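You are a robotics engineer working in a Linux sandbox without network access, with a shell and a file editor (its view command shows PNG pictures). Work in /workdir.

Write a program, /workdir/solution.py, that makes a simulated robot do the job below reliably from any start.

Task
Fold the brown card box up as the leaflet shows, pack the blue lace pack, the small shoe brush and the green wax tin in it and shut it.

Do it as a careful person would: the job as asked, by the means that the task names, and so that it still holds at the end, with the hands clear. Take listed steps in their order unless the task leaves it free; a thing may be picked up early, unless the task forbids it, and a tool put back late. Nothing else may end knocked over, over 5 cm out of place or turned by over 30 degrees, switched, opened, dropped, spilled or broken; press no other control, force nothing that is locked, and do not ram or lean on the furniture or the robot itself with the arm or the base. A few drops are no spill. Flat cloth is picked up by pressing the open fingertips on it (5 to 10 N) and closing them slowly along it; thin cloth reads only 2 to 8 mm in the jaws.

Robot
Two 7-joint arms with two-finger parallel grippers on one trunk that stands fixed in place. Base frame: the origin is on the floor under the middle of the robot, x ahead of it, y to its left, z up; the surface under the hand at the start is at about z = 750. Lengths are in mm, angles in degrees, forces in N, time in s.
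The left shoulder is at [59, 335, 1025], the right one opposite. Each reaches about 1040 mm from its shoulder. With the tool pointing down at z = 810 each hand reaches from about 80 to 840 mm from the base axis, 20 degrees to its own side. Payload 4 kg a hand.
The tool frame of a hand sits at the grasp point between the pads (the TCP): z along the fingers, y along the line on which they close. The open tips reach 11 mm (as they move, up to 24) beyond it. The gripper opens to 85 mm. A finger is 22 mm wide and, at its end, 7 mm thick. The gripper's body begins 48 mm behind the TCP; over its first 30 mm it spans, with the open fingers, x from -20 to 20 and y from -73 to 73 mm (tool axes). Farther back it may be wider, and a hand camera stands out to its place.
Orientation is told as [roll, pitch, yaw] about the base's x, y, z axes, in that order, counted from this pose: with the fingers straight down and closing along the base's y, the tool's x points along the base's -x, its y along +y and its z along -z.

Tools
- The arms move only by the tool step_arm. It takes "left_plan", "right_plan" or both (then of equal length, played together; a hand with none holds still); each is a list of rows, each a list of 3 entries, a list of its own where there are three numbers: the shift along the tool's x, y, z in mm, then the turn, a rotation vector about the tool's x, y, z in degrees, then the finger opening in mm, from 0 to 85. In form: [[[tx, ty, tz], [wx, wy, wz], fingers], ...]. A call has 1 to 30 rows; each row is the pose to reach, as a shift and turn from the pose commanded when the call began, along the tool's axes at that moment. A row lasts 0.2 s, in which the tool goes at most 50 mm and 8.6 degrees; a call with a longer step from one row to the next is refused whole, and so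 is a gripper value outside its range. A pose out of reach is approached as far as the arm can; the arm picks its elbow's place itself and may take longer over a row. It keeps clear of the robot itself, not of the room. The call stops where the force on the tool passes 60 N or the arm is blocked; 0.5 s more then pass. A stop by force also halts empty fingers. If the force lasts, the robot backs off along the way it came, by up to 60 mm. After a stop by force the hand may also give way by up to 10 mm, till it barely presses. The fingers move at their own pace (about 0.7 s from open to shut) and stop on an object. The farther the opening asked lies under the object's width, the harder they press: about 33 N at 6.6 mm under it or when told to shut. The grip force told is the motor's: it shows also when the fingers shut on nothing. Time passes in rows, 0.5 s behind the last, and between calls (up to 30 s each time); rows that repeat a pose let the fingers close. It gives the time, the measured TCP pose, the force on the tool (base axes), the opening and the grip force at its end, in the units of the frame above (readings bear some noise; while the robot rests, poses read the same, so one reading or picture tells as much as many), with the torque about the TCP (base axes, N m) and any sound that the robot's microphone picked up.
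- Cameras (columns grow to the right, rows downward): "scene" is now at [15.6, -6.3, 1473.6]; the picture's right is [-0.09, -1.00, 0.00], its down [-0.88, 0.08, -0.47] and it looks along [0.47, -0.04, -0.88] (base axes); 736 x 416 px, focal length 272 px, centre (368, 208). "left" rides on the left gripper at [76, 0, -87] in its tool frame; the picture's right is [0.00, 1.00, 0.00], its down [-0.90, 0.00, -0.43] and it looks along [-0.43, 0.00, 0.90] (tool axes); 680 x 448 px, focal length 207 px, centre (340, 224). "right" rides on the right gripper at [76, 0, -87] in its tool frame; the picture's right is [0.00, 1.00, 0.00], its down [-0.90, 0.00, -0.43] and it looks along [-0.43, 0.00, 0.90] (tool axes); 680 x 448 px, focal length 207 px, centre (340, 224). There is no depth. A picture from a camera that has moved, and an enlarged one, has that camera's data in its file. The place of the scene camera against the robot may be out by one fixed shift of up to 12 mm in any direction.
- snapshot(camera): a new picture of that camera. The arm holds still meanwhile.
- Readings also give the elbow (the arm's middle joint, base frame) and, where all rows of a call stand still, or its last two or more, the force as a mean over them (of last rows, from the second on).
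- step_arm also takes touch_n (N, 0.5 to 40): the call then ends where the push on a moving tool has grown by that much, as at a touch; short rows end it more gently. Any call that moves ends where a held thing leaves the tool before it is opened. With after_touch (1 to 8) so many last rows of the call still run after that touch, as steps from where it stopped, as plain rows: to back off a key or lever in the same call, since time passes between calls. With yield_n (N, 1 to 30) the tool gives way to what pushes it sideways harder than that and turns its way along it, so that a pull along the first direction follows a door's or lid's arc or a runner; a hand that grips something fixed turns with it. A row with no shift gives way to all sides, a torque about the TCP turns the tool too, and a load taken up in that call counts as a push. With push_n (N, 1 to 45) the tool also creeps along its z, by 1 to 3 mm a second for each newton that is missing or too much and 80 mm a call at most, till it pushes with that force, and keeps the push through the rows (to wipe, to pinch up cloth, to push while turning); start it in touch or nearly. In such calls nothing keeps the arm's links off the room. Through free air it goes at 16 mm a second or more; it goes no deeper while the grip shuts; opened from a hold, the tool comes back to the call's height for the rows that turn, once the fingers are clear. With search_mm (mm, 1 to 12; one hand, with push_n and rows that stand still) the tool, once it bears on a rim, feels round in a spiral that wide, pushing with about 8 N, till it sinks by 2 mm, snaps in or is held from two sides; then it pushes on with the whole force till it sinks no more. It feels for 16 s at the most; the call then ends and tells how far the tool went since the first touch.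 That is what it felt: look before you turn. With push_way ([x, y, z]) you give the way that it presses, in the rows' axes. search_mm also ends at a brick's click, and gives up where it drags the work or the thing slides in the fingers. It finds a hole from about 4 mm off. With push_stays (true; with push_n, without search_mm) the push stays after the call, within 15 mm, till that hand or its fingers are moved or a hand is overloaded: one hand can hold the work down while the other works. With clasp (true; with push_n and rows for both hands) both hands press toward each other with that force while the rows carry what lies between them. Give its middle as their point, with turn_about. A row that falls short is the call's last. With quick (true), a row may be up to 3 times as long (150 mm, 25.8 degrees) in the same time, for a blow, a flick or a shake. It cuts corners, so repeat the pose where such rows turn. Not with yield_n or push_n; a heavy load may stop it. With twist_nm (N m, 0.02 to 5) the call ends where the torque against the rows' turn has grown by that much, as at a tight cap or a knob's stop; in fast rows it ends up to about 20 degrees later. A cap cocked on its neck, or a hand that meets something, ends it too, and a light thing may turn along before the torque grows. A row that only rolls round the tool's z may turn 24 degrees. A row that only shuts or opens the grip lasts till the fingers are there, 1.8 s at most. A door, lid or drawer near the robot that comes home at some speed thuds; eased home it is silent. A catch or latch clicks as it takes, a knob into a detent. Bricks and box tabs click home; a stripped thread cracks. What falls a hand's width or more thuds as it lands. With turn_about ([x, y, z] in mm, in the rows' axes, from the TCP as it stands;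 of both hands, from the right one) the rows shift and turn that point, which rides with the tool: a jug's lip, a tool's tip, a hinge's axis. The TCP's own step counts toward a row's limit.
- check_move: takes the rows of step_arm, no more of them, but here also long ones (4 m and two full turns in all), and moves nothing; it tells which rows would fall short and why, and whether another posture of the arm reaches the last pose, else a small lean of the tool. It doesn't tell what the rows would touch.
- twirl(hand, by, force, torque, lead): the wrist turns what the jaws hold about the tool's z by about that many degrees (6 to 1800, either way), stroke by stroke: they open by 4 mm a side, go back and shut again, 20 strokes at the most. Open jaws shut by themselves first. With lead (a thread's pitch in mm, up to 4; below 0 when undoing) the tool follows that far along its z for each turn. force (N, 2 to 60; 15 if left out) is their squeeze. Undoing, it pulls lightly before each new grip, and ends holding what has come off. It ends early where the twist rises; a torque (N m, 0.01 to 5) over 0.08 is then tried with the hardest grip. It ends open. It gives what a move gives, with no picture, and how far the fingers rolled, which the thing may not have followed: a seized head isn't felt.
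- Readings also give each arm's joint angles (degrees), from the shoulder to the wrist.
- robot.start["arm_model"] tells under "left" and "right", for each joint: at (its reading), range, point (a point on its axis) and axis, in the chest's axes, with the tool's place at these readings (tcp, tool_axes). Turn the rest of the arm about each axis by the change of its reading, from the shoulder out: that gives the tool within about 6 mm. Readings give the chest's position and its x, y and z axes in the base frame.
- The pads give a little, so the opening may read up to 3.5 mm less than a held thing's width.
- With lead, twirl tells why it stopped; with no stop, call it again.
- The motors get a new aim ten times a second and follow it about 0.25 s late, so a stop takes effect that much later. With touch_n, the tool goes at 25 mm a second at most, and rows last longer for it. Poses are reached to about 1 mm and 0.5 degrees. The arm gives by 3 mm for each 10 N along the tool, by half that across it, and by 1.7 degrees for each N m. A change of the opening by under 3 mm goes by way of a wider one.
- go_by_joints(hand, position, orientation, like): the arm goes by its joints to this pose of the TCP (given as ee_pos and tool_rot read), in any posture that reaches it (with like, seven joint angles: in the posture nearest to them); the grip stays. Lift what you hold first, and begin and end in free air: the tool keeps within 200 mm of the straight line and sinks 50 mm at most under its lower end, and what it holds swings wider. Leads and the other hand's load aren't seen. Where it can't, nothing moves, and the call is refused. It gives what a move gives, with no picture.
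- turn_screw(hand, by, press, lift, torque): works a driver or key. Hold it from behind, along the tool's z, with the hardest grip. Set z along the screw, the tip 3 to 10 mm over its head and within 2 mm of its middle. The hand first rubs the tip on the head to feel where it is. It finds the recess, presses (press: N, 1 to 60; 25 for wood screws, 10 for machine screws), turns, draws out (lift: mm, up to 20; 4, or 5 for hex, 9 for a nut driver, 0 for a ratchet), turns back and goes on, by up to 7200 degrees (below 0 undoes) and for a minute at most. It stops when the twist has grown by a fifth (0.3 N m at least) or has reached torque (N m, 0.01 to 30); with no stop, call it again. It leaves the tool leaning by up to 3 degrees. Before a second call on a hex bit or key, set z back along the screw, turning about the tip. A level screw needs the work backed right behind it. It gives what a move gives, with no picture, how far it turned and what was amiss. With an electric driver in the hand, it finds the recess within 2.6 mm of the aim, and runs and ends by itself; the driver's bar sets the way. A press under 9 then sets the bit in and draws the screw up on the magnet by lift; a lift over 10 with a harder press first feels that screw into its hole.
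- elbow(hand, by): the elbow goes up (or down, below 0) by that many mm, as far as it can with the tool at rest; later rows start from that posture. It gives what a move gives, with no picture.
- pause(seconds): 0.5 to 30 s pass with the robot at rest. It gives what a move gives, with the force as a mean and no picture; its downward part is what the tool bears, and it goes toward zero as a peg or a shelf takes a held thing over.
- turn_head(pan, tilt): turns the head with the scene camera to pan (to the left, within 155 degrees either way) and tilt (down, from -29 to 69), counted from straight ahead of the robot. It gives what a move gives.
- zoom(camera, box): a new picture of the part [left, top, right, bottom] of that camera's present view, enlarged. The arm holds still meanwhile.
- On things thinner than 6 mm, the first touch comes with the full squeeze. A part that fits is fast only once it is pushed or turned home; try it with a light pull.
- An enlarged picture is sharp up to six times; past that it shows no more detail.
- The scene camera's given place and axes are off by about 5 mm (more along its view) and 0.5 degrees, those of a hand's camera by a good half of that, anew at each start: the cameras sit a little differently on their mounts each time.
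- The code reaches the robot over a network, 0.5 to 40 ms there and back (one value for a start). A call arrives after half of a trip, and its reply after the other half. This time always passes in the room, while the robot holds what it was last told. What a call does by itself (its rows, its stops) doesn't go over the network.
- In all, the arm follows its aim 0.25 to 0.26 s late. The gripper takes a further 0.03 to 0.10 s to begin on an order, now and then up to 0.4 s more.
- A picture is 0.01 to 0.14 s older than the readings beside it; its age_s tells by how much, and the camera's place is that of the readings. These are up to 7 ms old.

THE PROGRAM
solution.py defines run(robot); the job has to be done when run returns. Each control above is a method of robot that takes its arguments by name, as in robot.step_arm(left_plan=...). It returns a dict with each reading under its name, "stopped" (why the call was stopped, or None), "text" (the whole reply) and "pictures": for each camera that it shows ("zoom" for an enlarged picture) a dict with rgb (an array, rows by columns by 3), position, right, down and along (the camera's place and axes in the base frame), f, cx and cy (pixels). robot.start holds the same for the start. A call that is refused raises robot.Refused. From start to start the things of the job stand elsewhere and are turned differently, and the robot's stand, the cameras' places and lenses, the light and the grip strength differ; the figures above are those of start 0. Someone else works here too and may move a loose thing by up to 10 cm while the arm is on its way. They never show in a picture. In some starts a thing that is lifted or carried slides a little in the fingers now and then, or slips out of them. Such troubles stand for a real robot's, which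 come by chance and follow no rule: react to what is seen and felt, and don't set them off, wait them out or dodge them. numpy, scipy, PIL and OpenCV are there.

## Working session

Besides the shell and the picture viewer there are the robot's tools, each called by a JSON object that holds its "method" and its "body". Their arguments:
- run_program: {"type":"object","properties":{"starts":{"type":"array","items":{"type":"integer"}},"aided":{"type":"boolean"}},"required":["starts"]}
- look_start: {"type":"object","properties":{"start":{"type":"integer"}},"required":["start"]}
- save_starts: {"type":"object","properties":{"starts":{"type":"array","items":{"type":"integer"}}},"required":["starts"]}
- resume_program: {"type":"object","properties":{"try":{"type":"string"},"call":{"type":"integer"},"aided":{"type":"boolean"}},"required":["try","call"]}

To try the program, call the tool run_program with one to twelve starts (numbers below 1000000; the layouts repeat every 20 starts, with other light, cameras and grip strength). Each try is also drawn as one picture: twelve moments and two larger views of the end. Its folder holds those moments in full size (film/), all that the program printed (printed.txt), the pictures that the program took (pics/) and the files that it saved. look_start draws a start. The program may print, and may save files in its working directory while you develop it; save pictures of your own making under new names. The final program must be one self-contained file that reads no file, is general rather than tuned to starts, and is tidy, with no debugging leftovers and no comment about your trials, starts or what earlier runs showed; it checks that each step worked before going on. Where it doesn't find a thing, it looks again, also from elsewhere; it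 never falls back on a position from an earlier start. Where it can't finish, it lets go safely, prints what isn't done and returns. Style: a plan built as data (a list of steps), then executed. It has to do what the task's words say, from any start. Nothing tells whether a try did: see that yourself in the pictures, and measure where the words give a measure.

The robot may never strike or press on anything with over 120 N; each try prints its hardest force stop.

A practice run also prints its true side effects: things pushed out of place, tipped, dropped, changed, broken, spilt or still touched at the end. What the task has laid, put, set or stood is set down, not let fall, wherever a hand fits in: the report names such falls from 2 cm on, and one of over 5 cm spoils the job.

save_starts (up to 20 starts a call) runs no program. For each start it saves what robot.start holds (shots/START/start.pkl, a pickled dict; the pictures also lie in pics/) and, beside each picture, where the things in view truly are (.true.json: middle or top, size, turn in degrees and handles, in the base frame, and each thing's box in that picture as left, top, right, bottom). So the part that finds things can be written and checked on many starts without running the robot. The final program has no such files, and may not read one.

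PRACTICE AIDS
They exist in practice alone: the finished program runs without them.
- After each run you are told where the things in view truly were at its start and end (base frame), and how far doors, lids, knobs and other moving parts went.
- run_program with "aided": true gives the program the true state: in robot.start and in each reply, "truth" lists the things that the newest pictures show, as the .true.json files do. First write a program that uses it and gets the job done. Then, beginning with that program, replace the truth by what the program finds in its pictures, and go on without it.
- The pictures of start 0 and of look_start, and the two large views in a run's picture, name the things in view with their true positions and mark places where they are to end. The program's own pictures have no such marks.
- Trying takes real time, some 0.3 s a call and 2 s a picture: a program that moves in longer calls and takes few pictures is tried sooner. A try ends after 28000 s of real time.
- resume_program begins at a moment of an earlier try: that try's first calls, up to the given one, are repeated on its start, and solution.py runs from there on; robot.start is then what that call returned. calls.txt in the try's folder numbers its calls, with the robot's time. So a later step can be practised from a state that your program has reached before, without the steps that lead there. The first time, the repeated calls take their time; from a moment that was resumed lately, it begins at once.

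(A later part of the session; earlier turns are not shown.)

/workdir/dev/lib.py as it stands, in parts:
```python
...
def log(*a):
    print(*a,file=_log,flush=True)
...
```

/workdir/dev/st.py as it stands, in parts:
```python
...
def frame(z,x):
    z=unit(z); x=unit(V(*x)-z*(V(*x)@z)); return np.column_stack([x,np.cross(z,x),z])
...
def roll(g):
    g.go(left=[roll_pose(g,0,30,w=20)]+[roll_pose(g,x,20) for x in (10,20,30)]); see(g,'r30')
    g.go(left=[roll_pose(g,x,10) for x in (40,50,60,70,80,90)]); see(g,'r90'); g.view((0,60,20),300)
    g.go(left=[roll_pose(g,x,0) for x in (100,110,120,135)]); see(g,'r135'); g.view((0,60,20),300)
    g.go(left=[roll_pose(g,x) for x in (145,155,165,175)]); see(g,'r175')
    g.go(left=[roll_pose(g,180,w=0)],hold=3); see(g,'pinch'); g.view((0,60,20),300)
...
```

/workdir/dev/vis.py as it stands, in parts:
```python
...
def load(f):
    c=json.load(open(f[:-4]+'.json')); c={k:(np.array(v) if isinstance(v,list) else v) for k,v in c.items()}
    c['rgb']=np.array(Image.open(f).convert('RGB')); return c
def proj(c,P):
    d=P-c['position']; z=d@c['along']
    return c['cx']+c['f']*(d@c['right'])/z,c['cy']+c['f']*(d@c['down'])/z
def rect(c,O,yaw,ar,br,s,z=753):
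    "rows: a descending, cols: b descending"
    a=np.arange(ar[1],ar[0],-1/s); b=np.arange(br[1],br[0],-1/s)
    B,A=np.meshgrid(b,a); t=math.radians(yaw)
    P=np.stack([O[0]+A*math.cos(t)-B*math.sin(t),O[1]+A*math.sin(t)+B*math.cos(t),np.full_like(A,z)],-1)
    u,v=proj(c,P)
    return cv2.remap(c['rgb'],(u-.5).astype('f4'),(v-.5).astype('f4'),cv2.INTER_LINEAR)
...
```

View /workdir/tmp/m1.png

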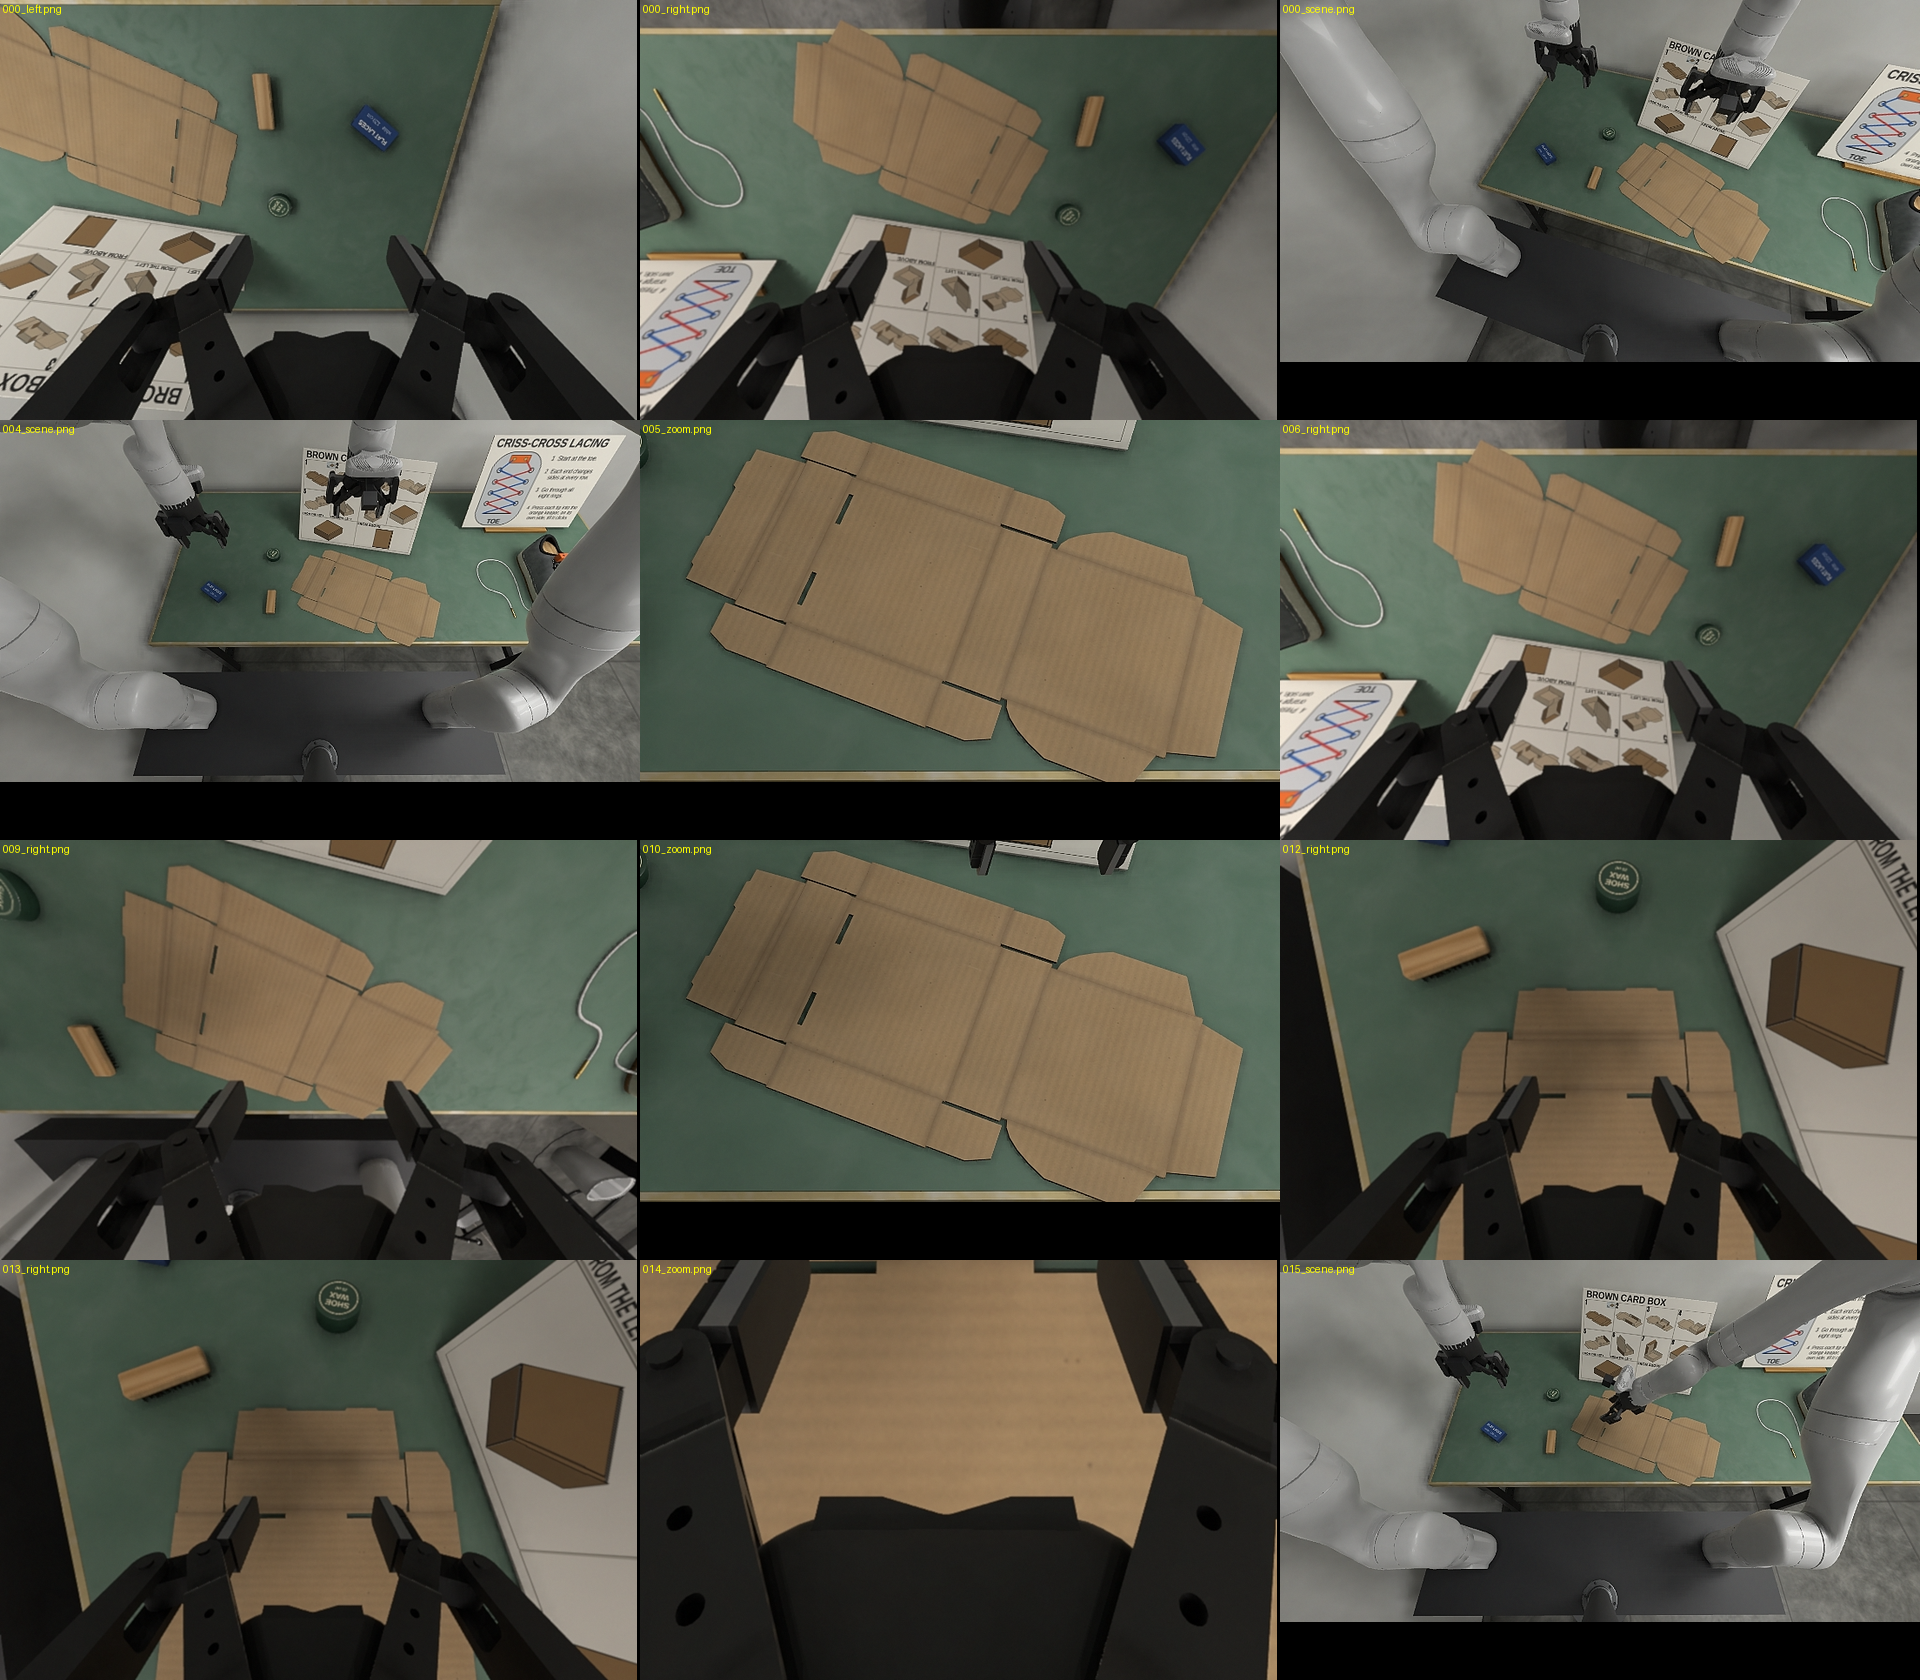

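View /workdir/tmp/m2.png

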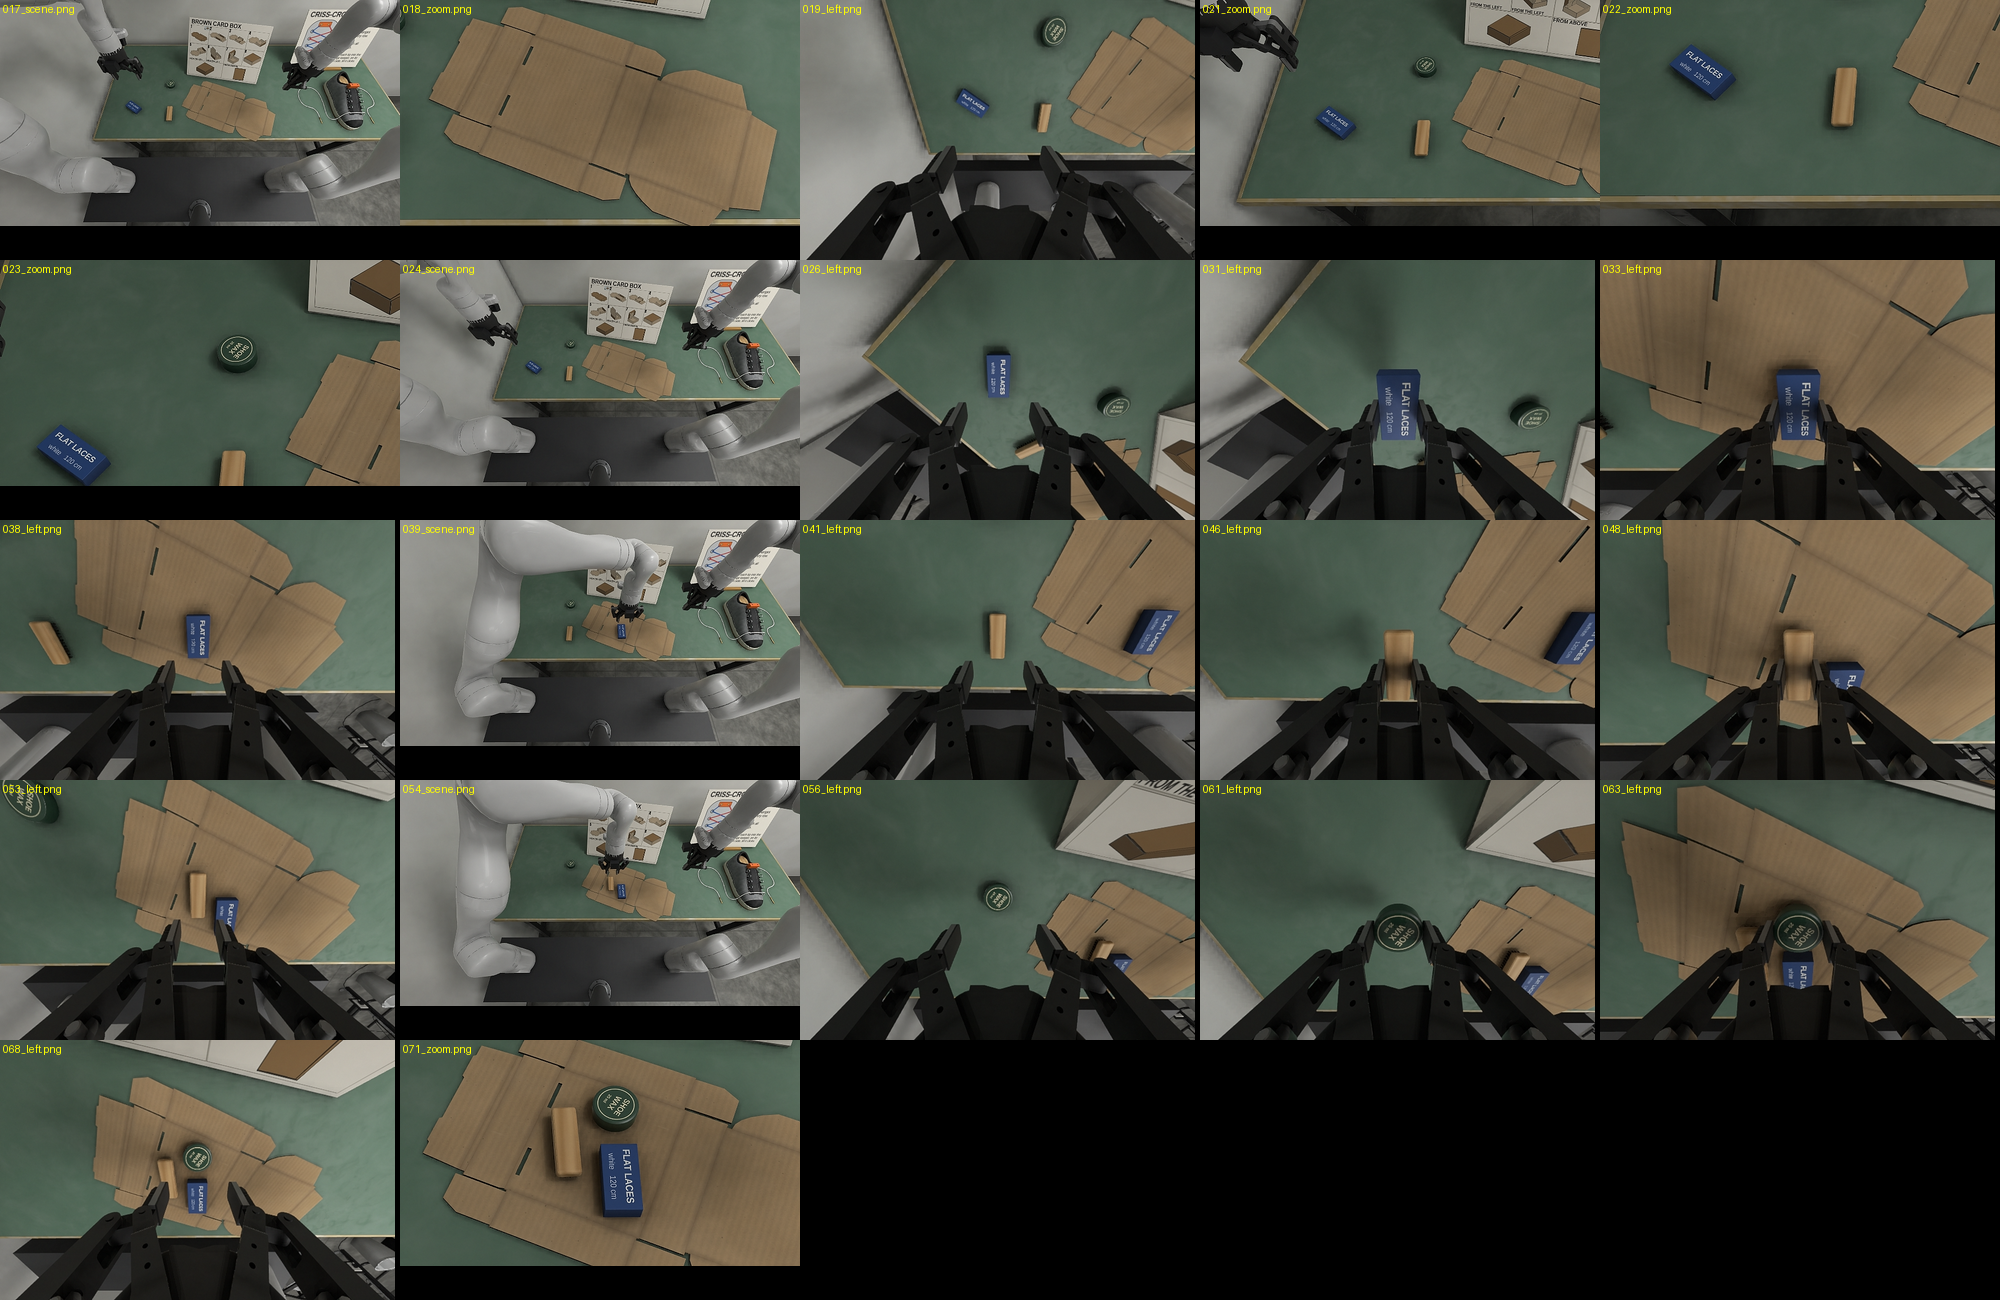

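```bash
cd /workdir/dev; ls ../runs/032_start117/pics | head -12; cat ../runs/032_start117/pics/004_scene.json; echo; cat ../runs/032_start117/pics/005_zoom.json; echo; ls ../runs/032_start117/; cat > /tmp/t.py <<'E'
import sys; sys.path.insert(0,'/workdir/dev')
from vis import *
def at(c,P,r=1):
    u,v=proj(c,np.array(P,float)); u,v=int(u),int(v)
    if not(r<u<c['rgb'].shape[1]-r and r<v<c['rgb'].shape[0]-r): return None
    return np.median(c['rgb'][v-r:v+r+1,u-r:u+r+1].reshape(-1,3),0)
for i in range(20):
  for cam in ('scene','right')[:1+(i%4==0)]:
    c=load('/workdir/shots/%d/pics/000_%s.png'%(i,cam)); T={t['name']:t for t in json.load(open('/workdir/shots/%d/pics/000_scene.true.json'%i))['things']}
    b=T['brown card box']['centre']; im=rect(c,(0,0),0,(330,560),(-500,400),0.25,750).reshape(-1,3).astype(float)+2
    u=np.log(im[:,0]/im[:,1]); tb=np.median(im[(u<-0.15)&(im[:,1]>25)],0)
    out='%2d %5s tab %s %.2f %.2f'%(i,cam,tb.astype(int),np.log(tb[0]/tb[1]),np.log(tb[1]/tb[2]))
    for n,P in (('card',b),('lace',T['blue lace pack']['centre']),('brush',np.array(T['small shoe brush']['centre'])+[0,0,8]),('tin',T['green wax tin']['centre'])):
        p=at(c,P)
        if p is None: continue
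        p=(p+2)/tb; out+=' | %s %.2f %5.2f %5.2f'%(n,p[1],np.log(p[0]/p[1]),np.log(p[1]/p[2]))
    print(out)
E
python3 /tmp/t.py
```

```text
000_left.json
000_left.png
000_right.json
000_right.png
000_scene.json
000_scene.png
004_scene.json
004_scene.png
005_zoom.json
005_zoom.png
006_right.json
006_right.png
{"position": [15.6, 0.1, 1473.3], "right": [0.0012, -1.0, 0.0], "down": [-0.8829, -0.0011, -0.4696], "along": [0.4696, 0.0006, -0.8829], "f": 281.6, "cx": 368.0, "cy": 208.0, "age_s": 0.088}
{"position": [15.6, 0.1, 1473.3], "right": [0.0012, -1.0, 0.0], "down": [-0.8829, -0.0011, -0.4696], "along": [0.4696, 0.0006, -0.8829], "f": 1045.8, "cx": 178.6, "cy": 230.3, "age_s": 0.108}
calls.txt
film
film.png
log.txt
pics
printed.txt
solution.py
 0 scene tab [52 72 63] -0.33 0.13 | card 1.56  0.44  0.12 | lace 0.67 -0.18 -0.63 | brush 1.25  0.47  0.22 | tin 1.15  0.10  0.02
 0 right tab [64 82 69] -0.25 0.17 | card 1.55  0.41  0.14 | lace 0.63 -0.18 -0.66 | brush 1.12  0.47  0.29 | tin 0.87 -0.01  0.05
 1 scene tab [76 95 81] -0.22 0.16 | card 1.44  0.41  0.13 | lace 0.97  0.02 -0.47 | brush 0.78  0.06  0.02 | tin 0.71  0.03  0.09
 2 scene tab [61 77 65] -0.23 0.17 | card 1.48  0.40  0.15 | lace 0.90 -0.01 -0.51 | brush 1.18  0.47  0.28 | tin 1.04  0.13  0.07
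 3 scene tab [44 56 49] -0.24 0.13 | card 1.61  0.41  0.15 | lace 0.73 -0.21 -0.67 | brush 1.38  0.34  0.18 | tin 0.64 -0.05  0.05
 4 scene tab [75 98 85] -0.27 0.14 | card 1.34  0.40  0.15 | lace 0.63 -0.17 -0.65 | brush 1.21  0.44  0.19 | tin 0.64  0.02  0.11
 4 right tab [75 93 76] -0.22 0.20 | card 1.35  0.40  0.13 | lace 0.65 -0.19 -0.66 | brush 1.22  0.44  0.22 | tin 0.83  0.09  0.06
 5 scene tab [59 75 61] -0.24 0.21 | card 1.55  0.41  0.14 | lace 1.16  0.09 -0.41 | brush 1.27  0.43  0.25 | tin 0.31 -0.41  0.29
 6 scene tab [47 58 49] -0.21 0.17 | card 1.45  0.42  0.14 | lace 0.55 -0.31 -0.75 | brush 1.14  0.45  0.24 | tin 0.74  0.06  0.10
 7 scene tab [63 78 66] -0.21 0.17 | card 1.41  0.40  0.16 | lace 0.88  0.02 -0.44 | brush 1.18  0.44  0.24 | tin 1.08  0.07  0.03
 8 scene tab [ 88 109  93] -0.21 0.16 | card 1.47  0.40  0.15 | lace 0.74 -0.04 -0.55 | brush 1.17  0.44  0.24 | tin 1.37  0.14  0.02
 8 right tab [66 84 72] -0.24 0.15 | card 1.49  0.41  0.13 | lace 0.64 -0.19 -0.70 | brush 1.30  0.46  0.18
 9 scene tab [50 65 59] -0.26 0.10 | card 1.63  0.41  0.15 | lace 0.42 -0.47 -0.81 | brush 1.26  0.47  0.27 | tin 1.18  0.05  0.03
10 scene tab [72 95 83] -0.28 0.14 | card 1.32  0.41  0.13 | lace 1.05  0.07 -0.38 | brush 1.01  0.47  0.24 | tin 0.93  0.09  0.02
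11 scene tab [74 87 73] -0.16 0.18 | card 1.52  0.40  0.11 | lace 0.63 -0.16 -0.70 | brush 1.16  0.47  0.23 | tin 0.66 -0.03  0.13
12 scene tab [71 89 79] -0.23 0.12 | card 1.28  0.41  0.15 | lace 0.54 -0.15 -0.62 | brush 1.06  0.48  0.27 | tin 0.84  0.10  0.06
12 right tab [64 77 68] -0.18 0.12 | card 1.56  0.41  0.15 | lace 1.00  0.05 -0.42 | brush 1.48  0.45  0.23 | tin 1.30  0.13  0.05
13 scene tab [62 77 64] -0.22 0.18 | card 1.47  0.42  0.15 | lace 1.31  0.09 -0.34 | brush 1.29  0.45  0.24 | tin 0.65 -0.08  0.12
14 scene tab [59 73 66] -0.21 0.10 | card 1.48  0.40  0.16 | lace 0.59 -0.18 -0.64 | brush 1.12  0.44  0.25 | tin 1.32  0.14  0.06
15 scene tab [63 79 69] -0.23 0.14 | card 1.43  0.40  0.16 | lace 0.52 -0.23 -0.50 | brush 0.89 -0.01  0.02 | tin 0.82 -0.04  0.07
16 scene tab [79 96 79] -0.19 0.19 | card 1.48  0.37  0.16 | lace 0.67 -0.18 -0.63 | brush 1.09  0.45  0.27 | tin 1.04  0.10  0.03
16 right tab [76 97 81] -0.24 0.18 | card 1.44  0.40  0.15 | lace 1.49  0.15 -0.29 | brush 1.01  0.48  0.29 | tin 0.97  0.10  0.06
17 scene tab [52 62 50] -0.18 0.22 | card 1.55  0.42  0.14 | lace 0.66 -0.21 -0.69 | brush 1.50  0.46  0.19 | tin 0.79  0.02  0.01
18 scene tab [57 67 55] -0.16 0.20 | card 1.52  0.41  0.12 | lace 0.60 -0.23 -0.70 | brush 1.37  0.45  0.23 | tin 1.01  0.12  0.07
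19 scene tab [ 81 105  89] -0.26 0.17 | card 1.10  0.40  0.12 | lace 0.51 -0.23 -0.66 | brush 1.05  0.41  0.18 | tin 0.77  0.10  0.01
```

```bash
mkdir -p /workdir/dev/src; cd /workdir/dev/src; cat > a_geom.py <<'E'
"""Folds the card box, packs the three things in it and shuts it.

Millimetres and degrees throughout. Hand poses are written in the box's frame: its origin is on
the table under the middle of the box's floor, a points to the far side, b to the front wall.
"""
import math
import re
from collections import namedtuple

import cv2
import numpy as np
from scipy.ndimage import map_coordinates
from scipy.optimize import least_squares
from scipy.spatial.transform import Rotation

TABLE = 750.0
HANDS = ('left', 'right')
FAR, NEAR = 1, -1
FRONT, BACK = 1, -1


class Trouble(Exception):
    """A step did not go as it should."""


# ---------------------------------------------------------------------------------- geometry

def vec(*values):
    return np.array(values, float)


def unit(v):
    v = np.asarray(v, float)
    return v / np.linalg.norm(v)


def cos_sin(angle):
    return math.cos(math.radians(angle)), math.sin(math.radians(angle))


def wrap(angle, period=360):
    return (angle + period / 2) % period - period / 2


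def turned(axis, angle):
    x, y, z = unit(axis)
    c, s = cos_sin(angle)
    cross = np.array([[0, -z, y], [z, 0, -x], [-y, x, 0]])
    return np.eye(3) + s * cross + (1 - c) * cross @ cross


X, Y, UP = np.eye(3)


class Place(namedtuple('Place', 'x y yaw')):
    """A place and heading on the table."""

    @property
    def axes(self):
        return turned(UP, self.yaw)

    def to_base(self, points):
        return np.asarray(points, float) @ self.axes.T + (self.x, self.y, TABLE)

    def from_base(self, points):
        return (np.asarray(points, float) - (self.x, self.y, TABLE)) @ self.axes

    def distance(self, other):
        return math.hypot(self.x - other.x, self.y - other.y)

    def turn_to(self, other):
        return wrap(other.yaw - self.yaw)

    def toward(self, other, share):
        return Place(self.x + share * (other.x - self.x), self.y + share * (other.y - self.y),
                     self.yaw + share * self.turn_to(other))


# ---------------------------------------------------------------------------------- the blank

CARD = 3.0
Panel = namedtuple('Panel', 'parent outward crease outline')
SIDE = {FAR: 'far side', NEAR: 'near side'}
WING = {FAR: 'far wing', NEAR: 'near wing'}
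EAR = {(FAR, FRONT): 'far front ear', (NEAR, FRONT): 'near front ear',
       (FAR, BACK): 'far back ear', (NEAR, BACK): 'near back ear'}


def blank_panels():
    """Each panel's parent, the way it lies from it, its crease's offset and its flat outline."""
    def whole(half):
        return np.array(half + [(-a, b) for a, b in reversed(half)], float)

    panels = {
        'floor': Panel(None, None, 0, whole([(86.5, -76.5), (86.5, 76.5)])),
        'front wall': Panel('floor', Y, 76.5, whole([(88, 76.5), (88, 124.2)])),
        'wall top': Panel('front wall', Y, 124.2, whole([(84, 124.2), (84, 131.6)])),
        'inner wall': Panel('wall top', Y, 131.6, whole(
            [(83, 131.6), (81, 179), (65, 179), (63, 182), (33, 182), (31, 179)])),
        'back wall': Panel('floor', -Y, 76.5, whole([(86, -76.5), (86, -124.2)])),
        'lid': Panel('back wall', -Y, 124.2, whole([(82.5, -124.2), (82.5, -267.3)])),
        'flap': Panel('lid', -Y, 267.3, whole([(77, -267.3), (65.5, -306.5)])),
    }
    for s in (FAR, NEAR):
        mirror = vec(s, 1)
        panels[SIDE[s]] = Panel('floor', s * X, 86.5, mirror * [
            (86.5, -74), (134.5, -74), (134.5, 74), (86.5, 74)])
        panels[EAR[s, FRONT]] = Panel(SIDE[s], Y, 74, mirror * [
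            (90, 74), (133, 74), (133, 115), (123, 134.5), (90, 134.5)])
        panels[EAR[s, BACK]] = Panel(SIDE[s], -Y, 74, mirror * [
            (89.3, -74), (132.5, -74), (132.5, -108.5), (122.3, -127.7), (89.3, -127.7)])
        panels[WING[s]] = Panel('lid', s * X, 82.5, mirror * [
            (82.5, -131), (97, -137), (107, -147), (115, -160), (121, -174), (121.3, -245),
            (82.5, -260)])
    return panels


PANELS = blank_panels()
FLAT = {name: 0.0 for name in PANELS if name != 'floor'}


def fold_up(angles):
    """The turn and shift that take each panel from the flat blank to its folded place."""
    frames = {'floor': (np.eye(3), np.zeros(3))}
    for name, angle in ((name, angles[name]) for name in FLAT):
        panel = PANELS[name]
        axes, shift = frames[panel.parent]
        turn = turned((panel.outward[1], -panel.outward[0], 0), angle)
        pivot = panel.outward * panel.crease + UP * CARD / 2
        frames[name] = axes @ turn, shift + axes @ (pivot - turn @ pivot)
    return frames


def at_height(points, height):
    return np.column_stack([points, np.full(len(points), float(height))])


def along_outline(outline, spacing, margin):
    """Points spread over an outline's edges, and the edges' directions there."""
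    points, ways = [], []
    for start, end in zip(outline, np.roll(outline, -1, axis=0)):
        length = np.linalg.norm(end - start)
        way = (end - start) / length
        for d in np.arange(margin, length - margin + 0.01, spacing):
            points.append(start + d * way)
            ways.append(way)
    return np.array(points), np.array(ways)


RIMS = {name: along_outline(panel.outline, 4.0, 3.0) for name, panel in PANELS.items()}


def slabs(place, angles, names=PANELS):
    """The corners of both faces of each panel, in the base frame."""
    frames = fold_up(angles)
    for name in names:
        axes, shift = frames[name]
        yield [place.to_base(at_height(PANELS[name].outline, z) @ axes.T + shift)
               for z in (0, CARD)]

E
cat > b_sight.py <<'E'

# ---------------------------------------------------------------------------------- pictures

CARD_TINT = (0.41, 0.14)


class View:
    """A picture whose colours are measured against the green of the table."""

    def __init__(self, picture, camera):
        self.camera = camera
        self.place = np.asarray(picture['position'], float)
        self.axes = np.column_stack([picture['right'], picture['down'], picture['along']])
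        self.focal = picture['f']
        self.centre = vec(picture['cx'], picture['cy']) - 0.5
        rgb = cv2.GaussianBlur(np.asarray(picture['rgb'], np.float32), (0, 0), 0.6) + 1
        self.shape = rgb.shape[:2]
        red, green, blue = np.moveaxis(rgb, -1, 0)
        redness, yellowness = np.log(red / green), np.log(green / blue)
        greenish = (redness < -0.1) & (yellowness > 0.04) & (green > 25)
        if camera.green is None and greenish.mean() > 0.02:
            camera.green = np.median(redness[greenish]), np.median(yellowness[greenish])
        table_red, table_yellow = camera.green or (-0.22, 0.16)
        self.red, self.yellow = redness - table_red, yellowness - table_yellow
        self.light = np.log(green)
        lit = green > 14
        self.table = lit & (np.hypot(self.red, self.yellow) < 0.14)
        self.card = lit & (np.hypot(self.red - CARD_TINT[0], self.yellow - CARD_TINT[1]) < 0.17)
        self.warmth = red - green * math.exp(table_red + CARD_TINT[0] / 2)

    def eye(self, mount=None):
        """The camera's true place and axes."""
        mount = self.camera.mount if mount is None else mount
        tilt = Rotation.from_rotvec(np.radians(mount[3:])).as_matrix()
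        return self.place + self.axes @ mount[:3], self.axes @ tilt

    def project(self, points, mount=None):
        place, axes = self.eye(mount)
        local = (np.asarray(points, float) - place) @ axes
        return self.centre + self.focal * local[..., :2] / np.maximum(local[..., 2:], 1)

    def sample(self, layer, pixels, outside=0.0):
        return map_coordinates(layer.astype(np.float32, copy=False),
                               [pixels[..., 1], pixels[..., 0]], order=1, cval=outside)

    def mm_per_pixel(self, point):
        return np.linalg.norm(np.asarray(point) - self.place) / self.focal

    def onto_plane(self, points, height):
        """Where points seem to lie on a level plane."""
        place = self.eye()[0]
        share = (TABLE + height - place[2]) / (points[..., 2:] - place[2])
        return (place + share * (points - place))[..., :2]

    def plan(self, layer, corner, size, cell, height, outside=0.0):
        """A layer seen from above on a level plane; rows go along y and columns along x."""
        x, y = np.meshgrid(corner[0] + cell * np.arange(size[0]),
                           corner[1] + cell * np.arange(size[1]))
        pixels = self.project(np.stack([x, y, np.full_like(x, TABLE + height, float)], -1))
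        return self.sample(layer, pixels, outside)


class Camera:
    """What is learnt about one camera: the error of its mount and its colour cast."""

    def __init__(self, slack):
        self.slack = np.repeat(slack, 3)
        self.mount = np.zeros(6)
        self.green = None


def silhouette(shape, solids, to_pixels):
    mask = np.zeros(shape, np.uint8)
    for faces in solids:
        corners = np.clip(to_pixels(np.vstack(faces)), -5000, 5000)
        hull = cv2.convexHull(np.round(corners * 16).astype(np.int32))
        cv2.fillConvexPoly(mask, hull, 1, cv2.LINE_8, 4)
    return mask


# ---------------------------------------------------------------------------------- the box

def search_box(view, angles, guess, reach, turns):
    """The place within reach of the guess where the box's shape best covers the card seen."""
    cell, half = 4.0, 430
    evidence = cv2.GaussianBlur(view.card.astype(np.float32) - view.table, (0, 0),
                                0.5 * cell / view.mm_per_pixel(guess.to_base((0, 0, 0))))
    centre = vec(guess.x, guess.y)
    cells = int(2 * half / cell)
    size = cells + int(2 * reach / cell)
    ground = view.plan(evidence, centre - half - reach, (size, size), cell, CARD)
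    best = (-np.inf, guess)
    for yaw in guess.yaw + np.asarray(turns, float):
        shape = silhouette((cells, cells), slabs(guess._replace(yaw=yaw), angles),
                           lambda p: (view.onto_plane(p, CARD) - centre + half) / cell)
        halo = cv2.dilate(shape, np.ones((9, 9), np.uint8))
        template = 2 * shape.astype(np.float32) - halo
        scores = cv2.matchTemplate(ground, template, cv2.TM_CCORR) / shape.sum()
        _, score, _, cell_at = cv2.minMaxLoc(scores)
        if score > best[0]:
            best = score, Place(*(centre - reach + cell * np.array(cell_at)), yaw)
    return best[1]


def rim_points(marks, place, angles):
    """Base-frame places of points that ride on panels, given as {panel: flat points}."""
    frames = fold_up(angles)
    return place.to_base(np.vstack([points @ frames[name][0].T + frames[name][1]
                                    for name, points in marks.items()]))


def outline_marks(view, place, angles):
    """Points of the panels' rims that lie on the box's outline, with their outward normals."""
    shape = silhouette(view.shape, slabs(place, angles), view.project)
    marks, normals = {}, []
    for name, (points, ways) in RIMS.items():
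        def pixels(flat):
            return view.project(rim_points({name: flat}, place, angles))

        under, over = (pixels(at_height(points, z)) for z in (0, CARD))
        along = pixels(at_height(points + ways, CARD)) - over
        across = along[:, ::-1] * (1, -1) / (np.linalg.norm(along, axis=1)[:, None] + 1e-9)
        found = []
        for normal in (across, -across):
            lower = ((under - over) * normal).sum(1) > 0
            outer = np.where(lower[:, None], under, over)
            bare = np.all([view.sample(shape, outer + d * normal, 1) < 0.5 for d in (1.7, 4)], 0)
            found.append(np.column_stack([points, CARD * ~lower])[bare])
            normals.append(normal[bare])
        marks[name] = np.vstack(found)
    return marks, np.vstack(normals)


def find_edges(view, pixels, normals, reach):
    """How far out along each normal card gives way to table; nan where it does not."""
    steps = np.arange(-reach - 4, reach + 4.01, 0.5)
    line = pixels[:, None] + steps[:, None] * normals[:, None]
    warmth = view.sample(view.warmth, line)
    card, table = (view.sample(layer, line) > 0.5 for layer in (view.card, view.table))
    k = np.arange(7, len(steps) - 8)
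    edge = ((warmth[:, k] > 0) & (warmth[:, k + 1] <= 0) & (card[:, k - 3] | card[:, k - 7])
            & table[:, k + 5] & table[:, k + 7])
    nearest = k[np.argmin(np.where(edge, np.abs(steps[k]), np.inf), axis=1)]
    rows = np.arange(len(pixels))
    before, after = warmth[rows, nearest], warmth[rows, nearest + 1]
    found = steps[nearest] + 0.5 * before / np.maximum(before - after, 1e-6)
    return np.where(edge.any(1), found, np.nan)


Fit = namedtuple('Fit', 'place angles agreement')


def fit_box(views, place, angles, free=(), cameras=(), reaches=(14, 7, 3, 2)):
    """Draws the box's outline onto the edges seen.

    Besides the place, the angles of the free panels and the mounts of the given cameras are
    adjusted. The agreement is the share of the outline in open view that lies on an edge.
    """
    start = np.concatenate([place, [angles[name] for name in free], np.zeros(len(views)),
                            *[camera.mount for camera in cameras]])
    slack = np.concatenate([(30, 30, 10), np.full(len(free), 6.0), np.full(len(views), 0.3),
                            *[camera.slack for camera in cameras]])
    cuts = np.cumsum([3, len(free), len(views)])

    def unpack(values):
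        spot, folds, blooms, mounts = np.split(values, cuts)
        return (Place(*spot), {**angles, **dict(zip(free, folds))}, blooms,
                dict(zip(cameras, mounts.reshape(-1, 6))))

    def misfit(values, sightings):
        spot, folds, blooms, mounts = unpack(values)
        parts = [((view.project(rim_points(marks, spot, folds), mounts.get(view.camera)) - edges)
                  * normals).sum(1) + bloom
                 for view, bloom, (marks, normals, edges) in zip(views, blooms, sightings)]
        return np.concatenate(parts + [(values - start) / slack])

    values = start.copy()
    for reach in reaches:
        spot, folds, _, _ = unpack(values)
        sightings, agreeing, in_view = [], 0, 0
        for view in views:
            scale = view.mm_per_pixel(spot.to_base((0, 0, 0)))
            marks, normals = outline_marks(view, spot, folds)
            pixels = view.project(rim_points(marks, spot, folds))
            offsets = find_edges(view, pixels, normals, max(2, round(reach / scale)))
            hit = np.isfinite(offsets)
            open_view = np.all([view.sample(view.card | view.table, pixels + d * normals) > 0.5
                                for d in (-4, 4)], 0)
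            agreeing += (np.abs(offsets[hit]) < max(1.5, 1.5 / scale)).sum()
            in_view += (open_view | hit).sum()
            keep = np.split(hit, np.cumsum([len(points) for points in marks.values()]))
            sightings.append(({name: marks[name][k] for name, k in zip(marks, keep)},
                              normals[hit], (pixels + offsets[:, None] * normals)[hit]))
        values = least_squares(misfit, values, args=(sightings,), loss='cauchy', max_nfev=8,
                               f_scale=max(0.7, reach / 4), x_scale=slack).x
        for camera, mount in unpack(values)[3].items():
            camera.mount = mount
    return Fit(*unpack(values)[:2], agreeing / max(in_view, 60 * len(views)))

E
cat > /workdir/dev/tv.py <<'E'
import sys,time,glob,json,re; sys.path.insert(0,'/workdir/dev')
from vis import load,montage
from PIL import Image
exec(open('/workdir/dev/src/a_geom.py').read()); exec(open('/workdir/dev/src/b_sight.py').read())
def truth(n):
    T={t['name']:t for t in json.load(open('/workdir/shots/%d/pics/000_scene.true.json'%(n%20)))['things']}
    for c in ('left','right'):
        for t in json.load(open('/workdir/shots/%d/pics/000_%s.true.json'%(n%20,c)))['things']: T.setdefault(t['name'],t)
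    return T
def truebox(n):
    "least squares over the rounded panel middles"
    T=truth(n); b=T['brown card box']; yaw=wrap(b['yaw']-180)
    M={'':(0,0),' back wall':(0,-100.8),' front wall':(0,100.8),' left side':(110.5,0),' right side':(-110.5,0),' lid':(0,-196.2),' lid flap':(0,-287),' wall top':(0,128.2),' inner wall':(0,155.3)}
    P=[(M[k],T['brown card box'+k]['centre'][:2]) for k in M if 'brown card box'+k in T]
    A=at_height(np.array([p[0] for p in P]),0); B=np.array([p[1] for p in P])
    r=least_squares(lambda v:(Place(*v).to_base(A)[:,:2]-B).ravel(),[b['centre'][0],b['centre'][1],yaw]); return Place(*r.x)
def draw(view,rgb,fit,k=2):
    im=cv2.resize(rgb,None,fx=k,fy=k,interpolation=cv2.INTER_CUBIC)
    marks,normals=outline_marks(view,fit.place,fit.angles); px=view.project(rim_points(marks,fit.place,fit.angles)); off=find_edges(view,px,normals,3)
    for p,o in zip(px,off): cv2.circle(im,tuple(np.round(((p+.5)*k-.5)*16).astype(int).tolist()),20,(255,0,0) if not np.isfinite(o) else (0,255,255) if abs(o)<1 else (255,255,0),-1,cv2.LINE_AA,4)
    return im
def f1(v): return ' '.join('%6.2f'%x for x in v)
E
cat > /tmp/t.py <<'E'
exec(open('/workdir/dev/tv.py').read())
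for n in (104,108,112,113,117,119):
    d='/workdir/runs/032_start%d/pics/'%n; tb=truebox(n); fs=sorted(glob.glob(d+'*.png')); t0=time.time()
    S,R=Camera((10,.6)),Camera((3,.3))
    sc=View(load(d+'017_scene.png'),S); p=search_box(sc,FLAT,Place(430,-70,0),240,range(-180,180,4)); t1=time.time()
    Z=View(load(d+'018_zoom.png'),S); A=View(load(d+'000_right.png'),R); B=View(load(d+'009_right.png'),R); C=View(load(d+'012_right.png'),R)
    f=fit_box([B],p,FLAT,reaches=(25,14,7)); 
    g=fit_box([A,B],f.place,FLAT,cameras=[R]); t2=time.time()
    h=fit_box([A,B,Z],g.place,FLAT,cameras=[R,S],reaches=(25,14,7,3,2)); t3=time.time()
    c=fit_box([C],h.place,FLAT,reaches=(4,2)); z=fit_box([Z],h.place,FLAT,reaches=(4,2))
    e=lambda q:f1(list(tb.from_base((q.x,q.y,0))[:2])+[q.yaw-tb.yaw])
    print(n,'coarse',e(p),'| B',e(f.place),'| AB',e(g.place),'%.2f'%g.agreement,'| ABZ',e(h.place),'%.2f'%h.agreement,'| C',e(c.place),'%.2f %.2f'%(c.agreement,z.agreement),'t %.1f %.1f %.1f'%(t1-t0,t2-t1,t3-t2)); print('     R',f1(R.mount),' S',f1(S.mount))
    if n==117: Image.fromarray(draw(Z,load(d+'018_zoom.png')['rgb'],h)).save('/workdir/tmp/m1.png')
E
python3 /tmp/t.py
```

```text
104 coarse  11.98   0.37  -1.00 | B   0.47  -2.68  -0.04 | AB   0.95  -1.65  -0.18 0.93 | ABZ   0.92  -1.75  -0.13 0.88 | C  -0.01  -2.34  -0.17 0.79 0.75 t 0.4 0.4 0.7
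     R   0.83  -0.82  -6.53  -0.28  -0.12  -0.10  S  -0.37   8.14  -0.37   0.08   0.19   0.30
108 coarse  -8.56   2.15  -0.93 | B   3.20   0.69  -0.15 | AB   1.20  -0.08  -0.23 0.96 | ABZ   1.20  -0.08  -0.23 0.96 | C   0.17  -1.39  -0.22 0.93 0.98 t 0.3 0.4 0.7
     R   0.12   1.50  -4.11  -0.33   0.08   0.04  S   4.01   0.43  -3.35   0.59  -0.04   0.20
112 coarse   8.12   4.28  -0.39 | B   3.01  -1.56   0.27 | AB  -0.09  -1.66   0.29 0.98 | ABZ  -0.01  -1.79   0.19 0.98 | C   0.99  -2.63   0.23 0.85 0.98 t 0.3 0.4 0.7
     R  -0.24   3.28   1.19   0.06   0.07   0.14  S   7.77   5.68  -6.58  -0.16  -0.08  -0.29
113 coarse -10.42   0.88   1.62 | B   2.43   1.94   0.06 | AB   1.13  -0.82   0.00 0.94 | ABZ   1.17  -0.78  -0.03 0.95 | C   0.22  -1.27  -0.03 0.72 0.96 t 0.3 0.4 0.7
     R   2.09   0.02   1.07  -0.40  -0.22  -0.05  S   5.25   1.85  -5.60   0.34   0.10  -0.01
117 coarse   5.76   4.24  -1.23 | B   0.76   2.38  -0.05 | AB   0.55  -0.14  -0.06 0.95 | ABZ   0.51  -0.17  -0.02 0.95 | C   0.41  -1.28  -0.10 0.61 0.94 t 0.3 0.4 0.7
     R   1.50   1.00   1.56   0.05   0.08  -0.03  S  -1.08   0.97  -8.25  -0.26   0.15   0.08
119 coarse -11.55  -5.06   1.79 | B   0.99  -2.62  -0.00 | AB   0.65  -1.02  -0.08 0.90 | ABZ   0.68  -1.02  -0.10 0.91 | C   0.79  -1.61  -0.11 0.67 0.92 t 0.3 0.4 0.6
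     R  -2.17   1.24  -5.18  -0.21   0.02   0.04  S   2.86  -5.17  -0.24   0.29  -0.40   0.07
```

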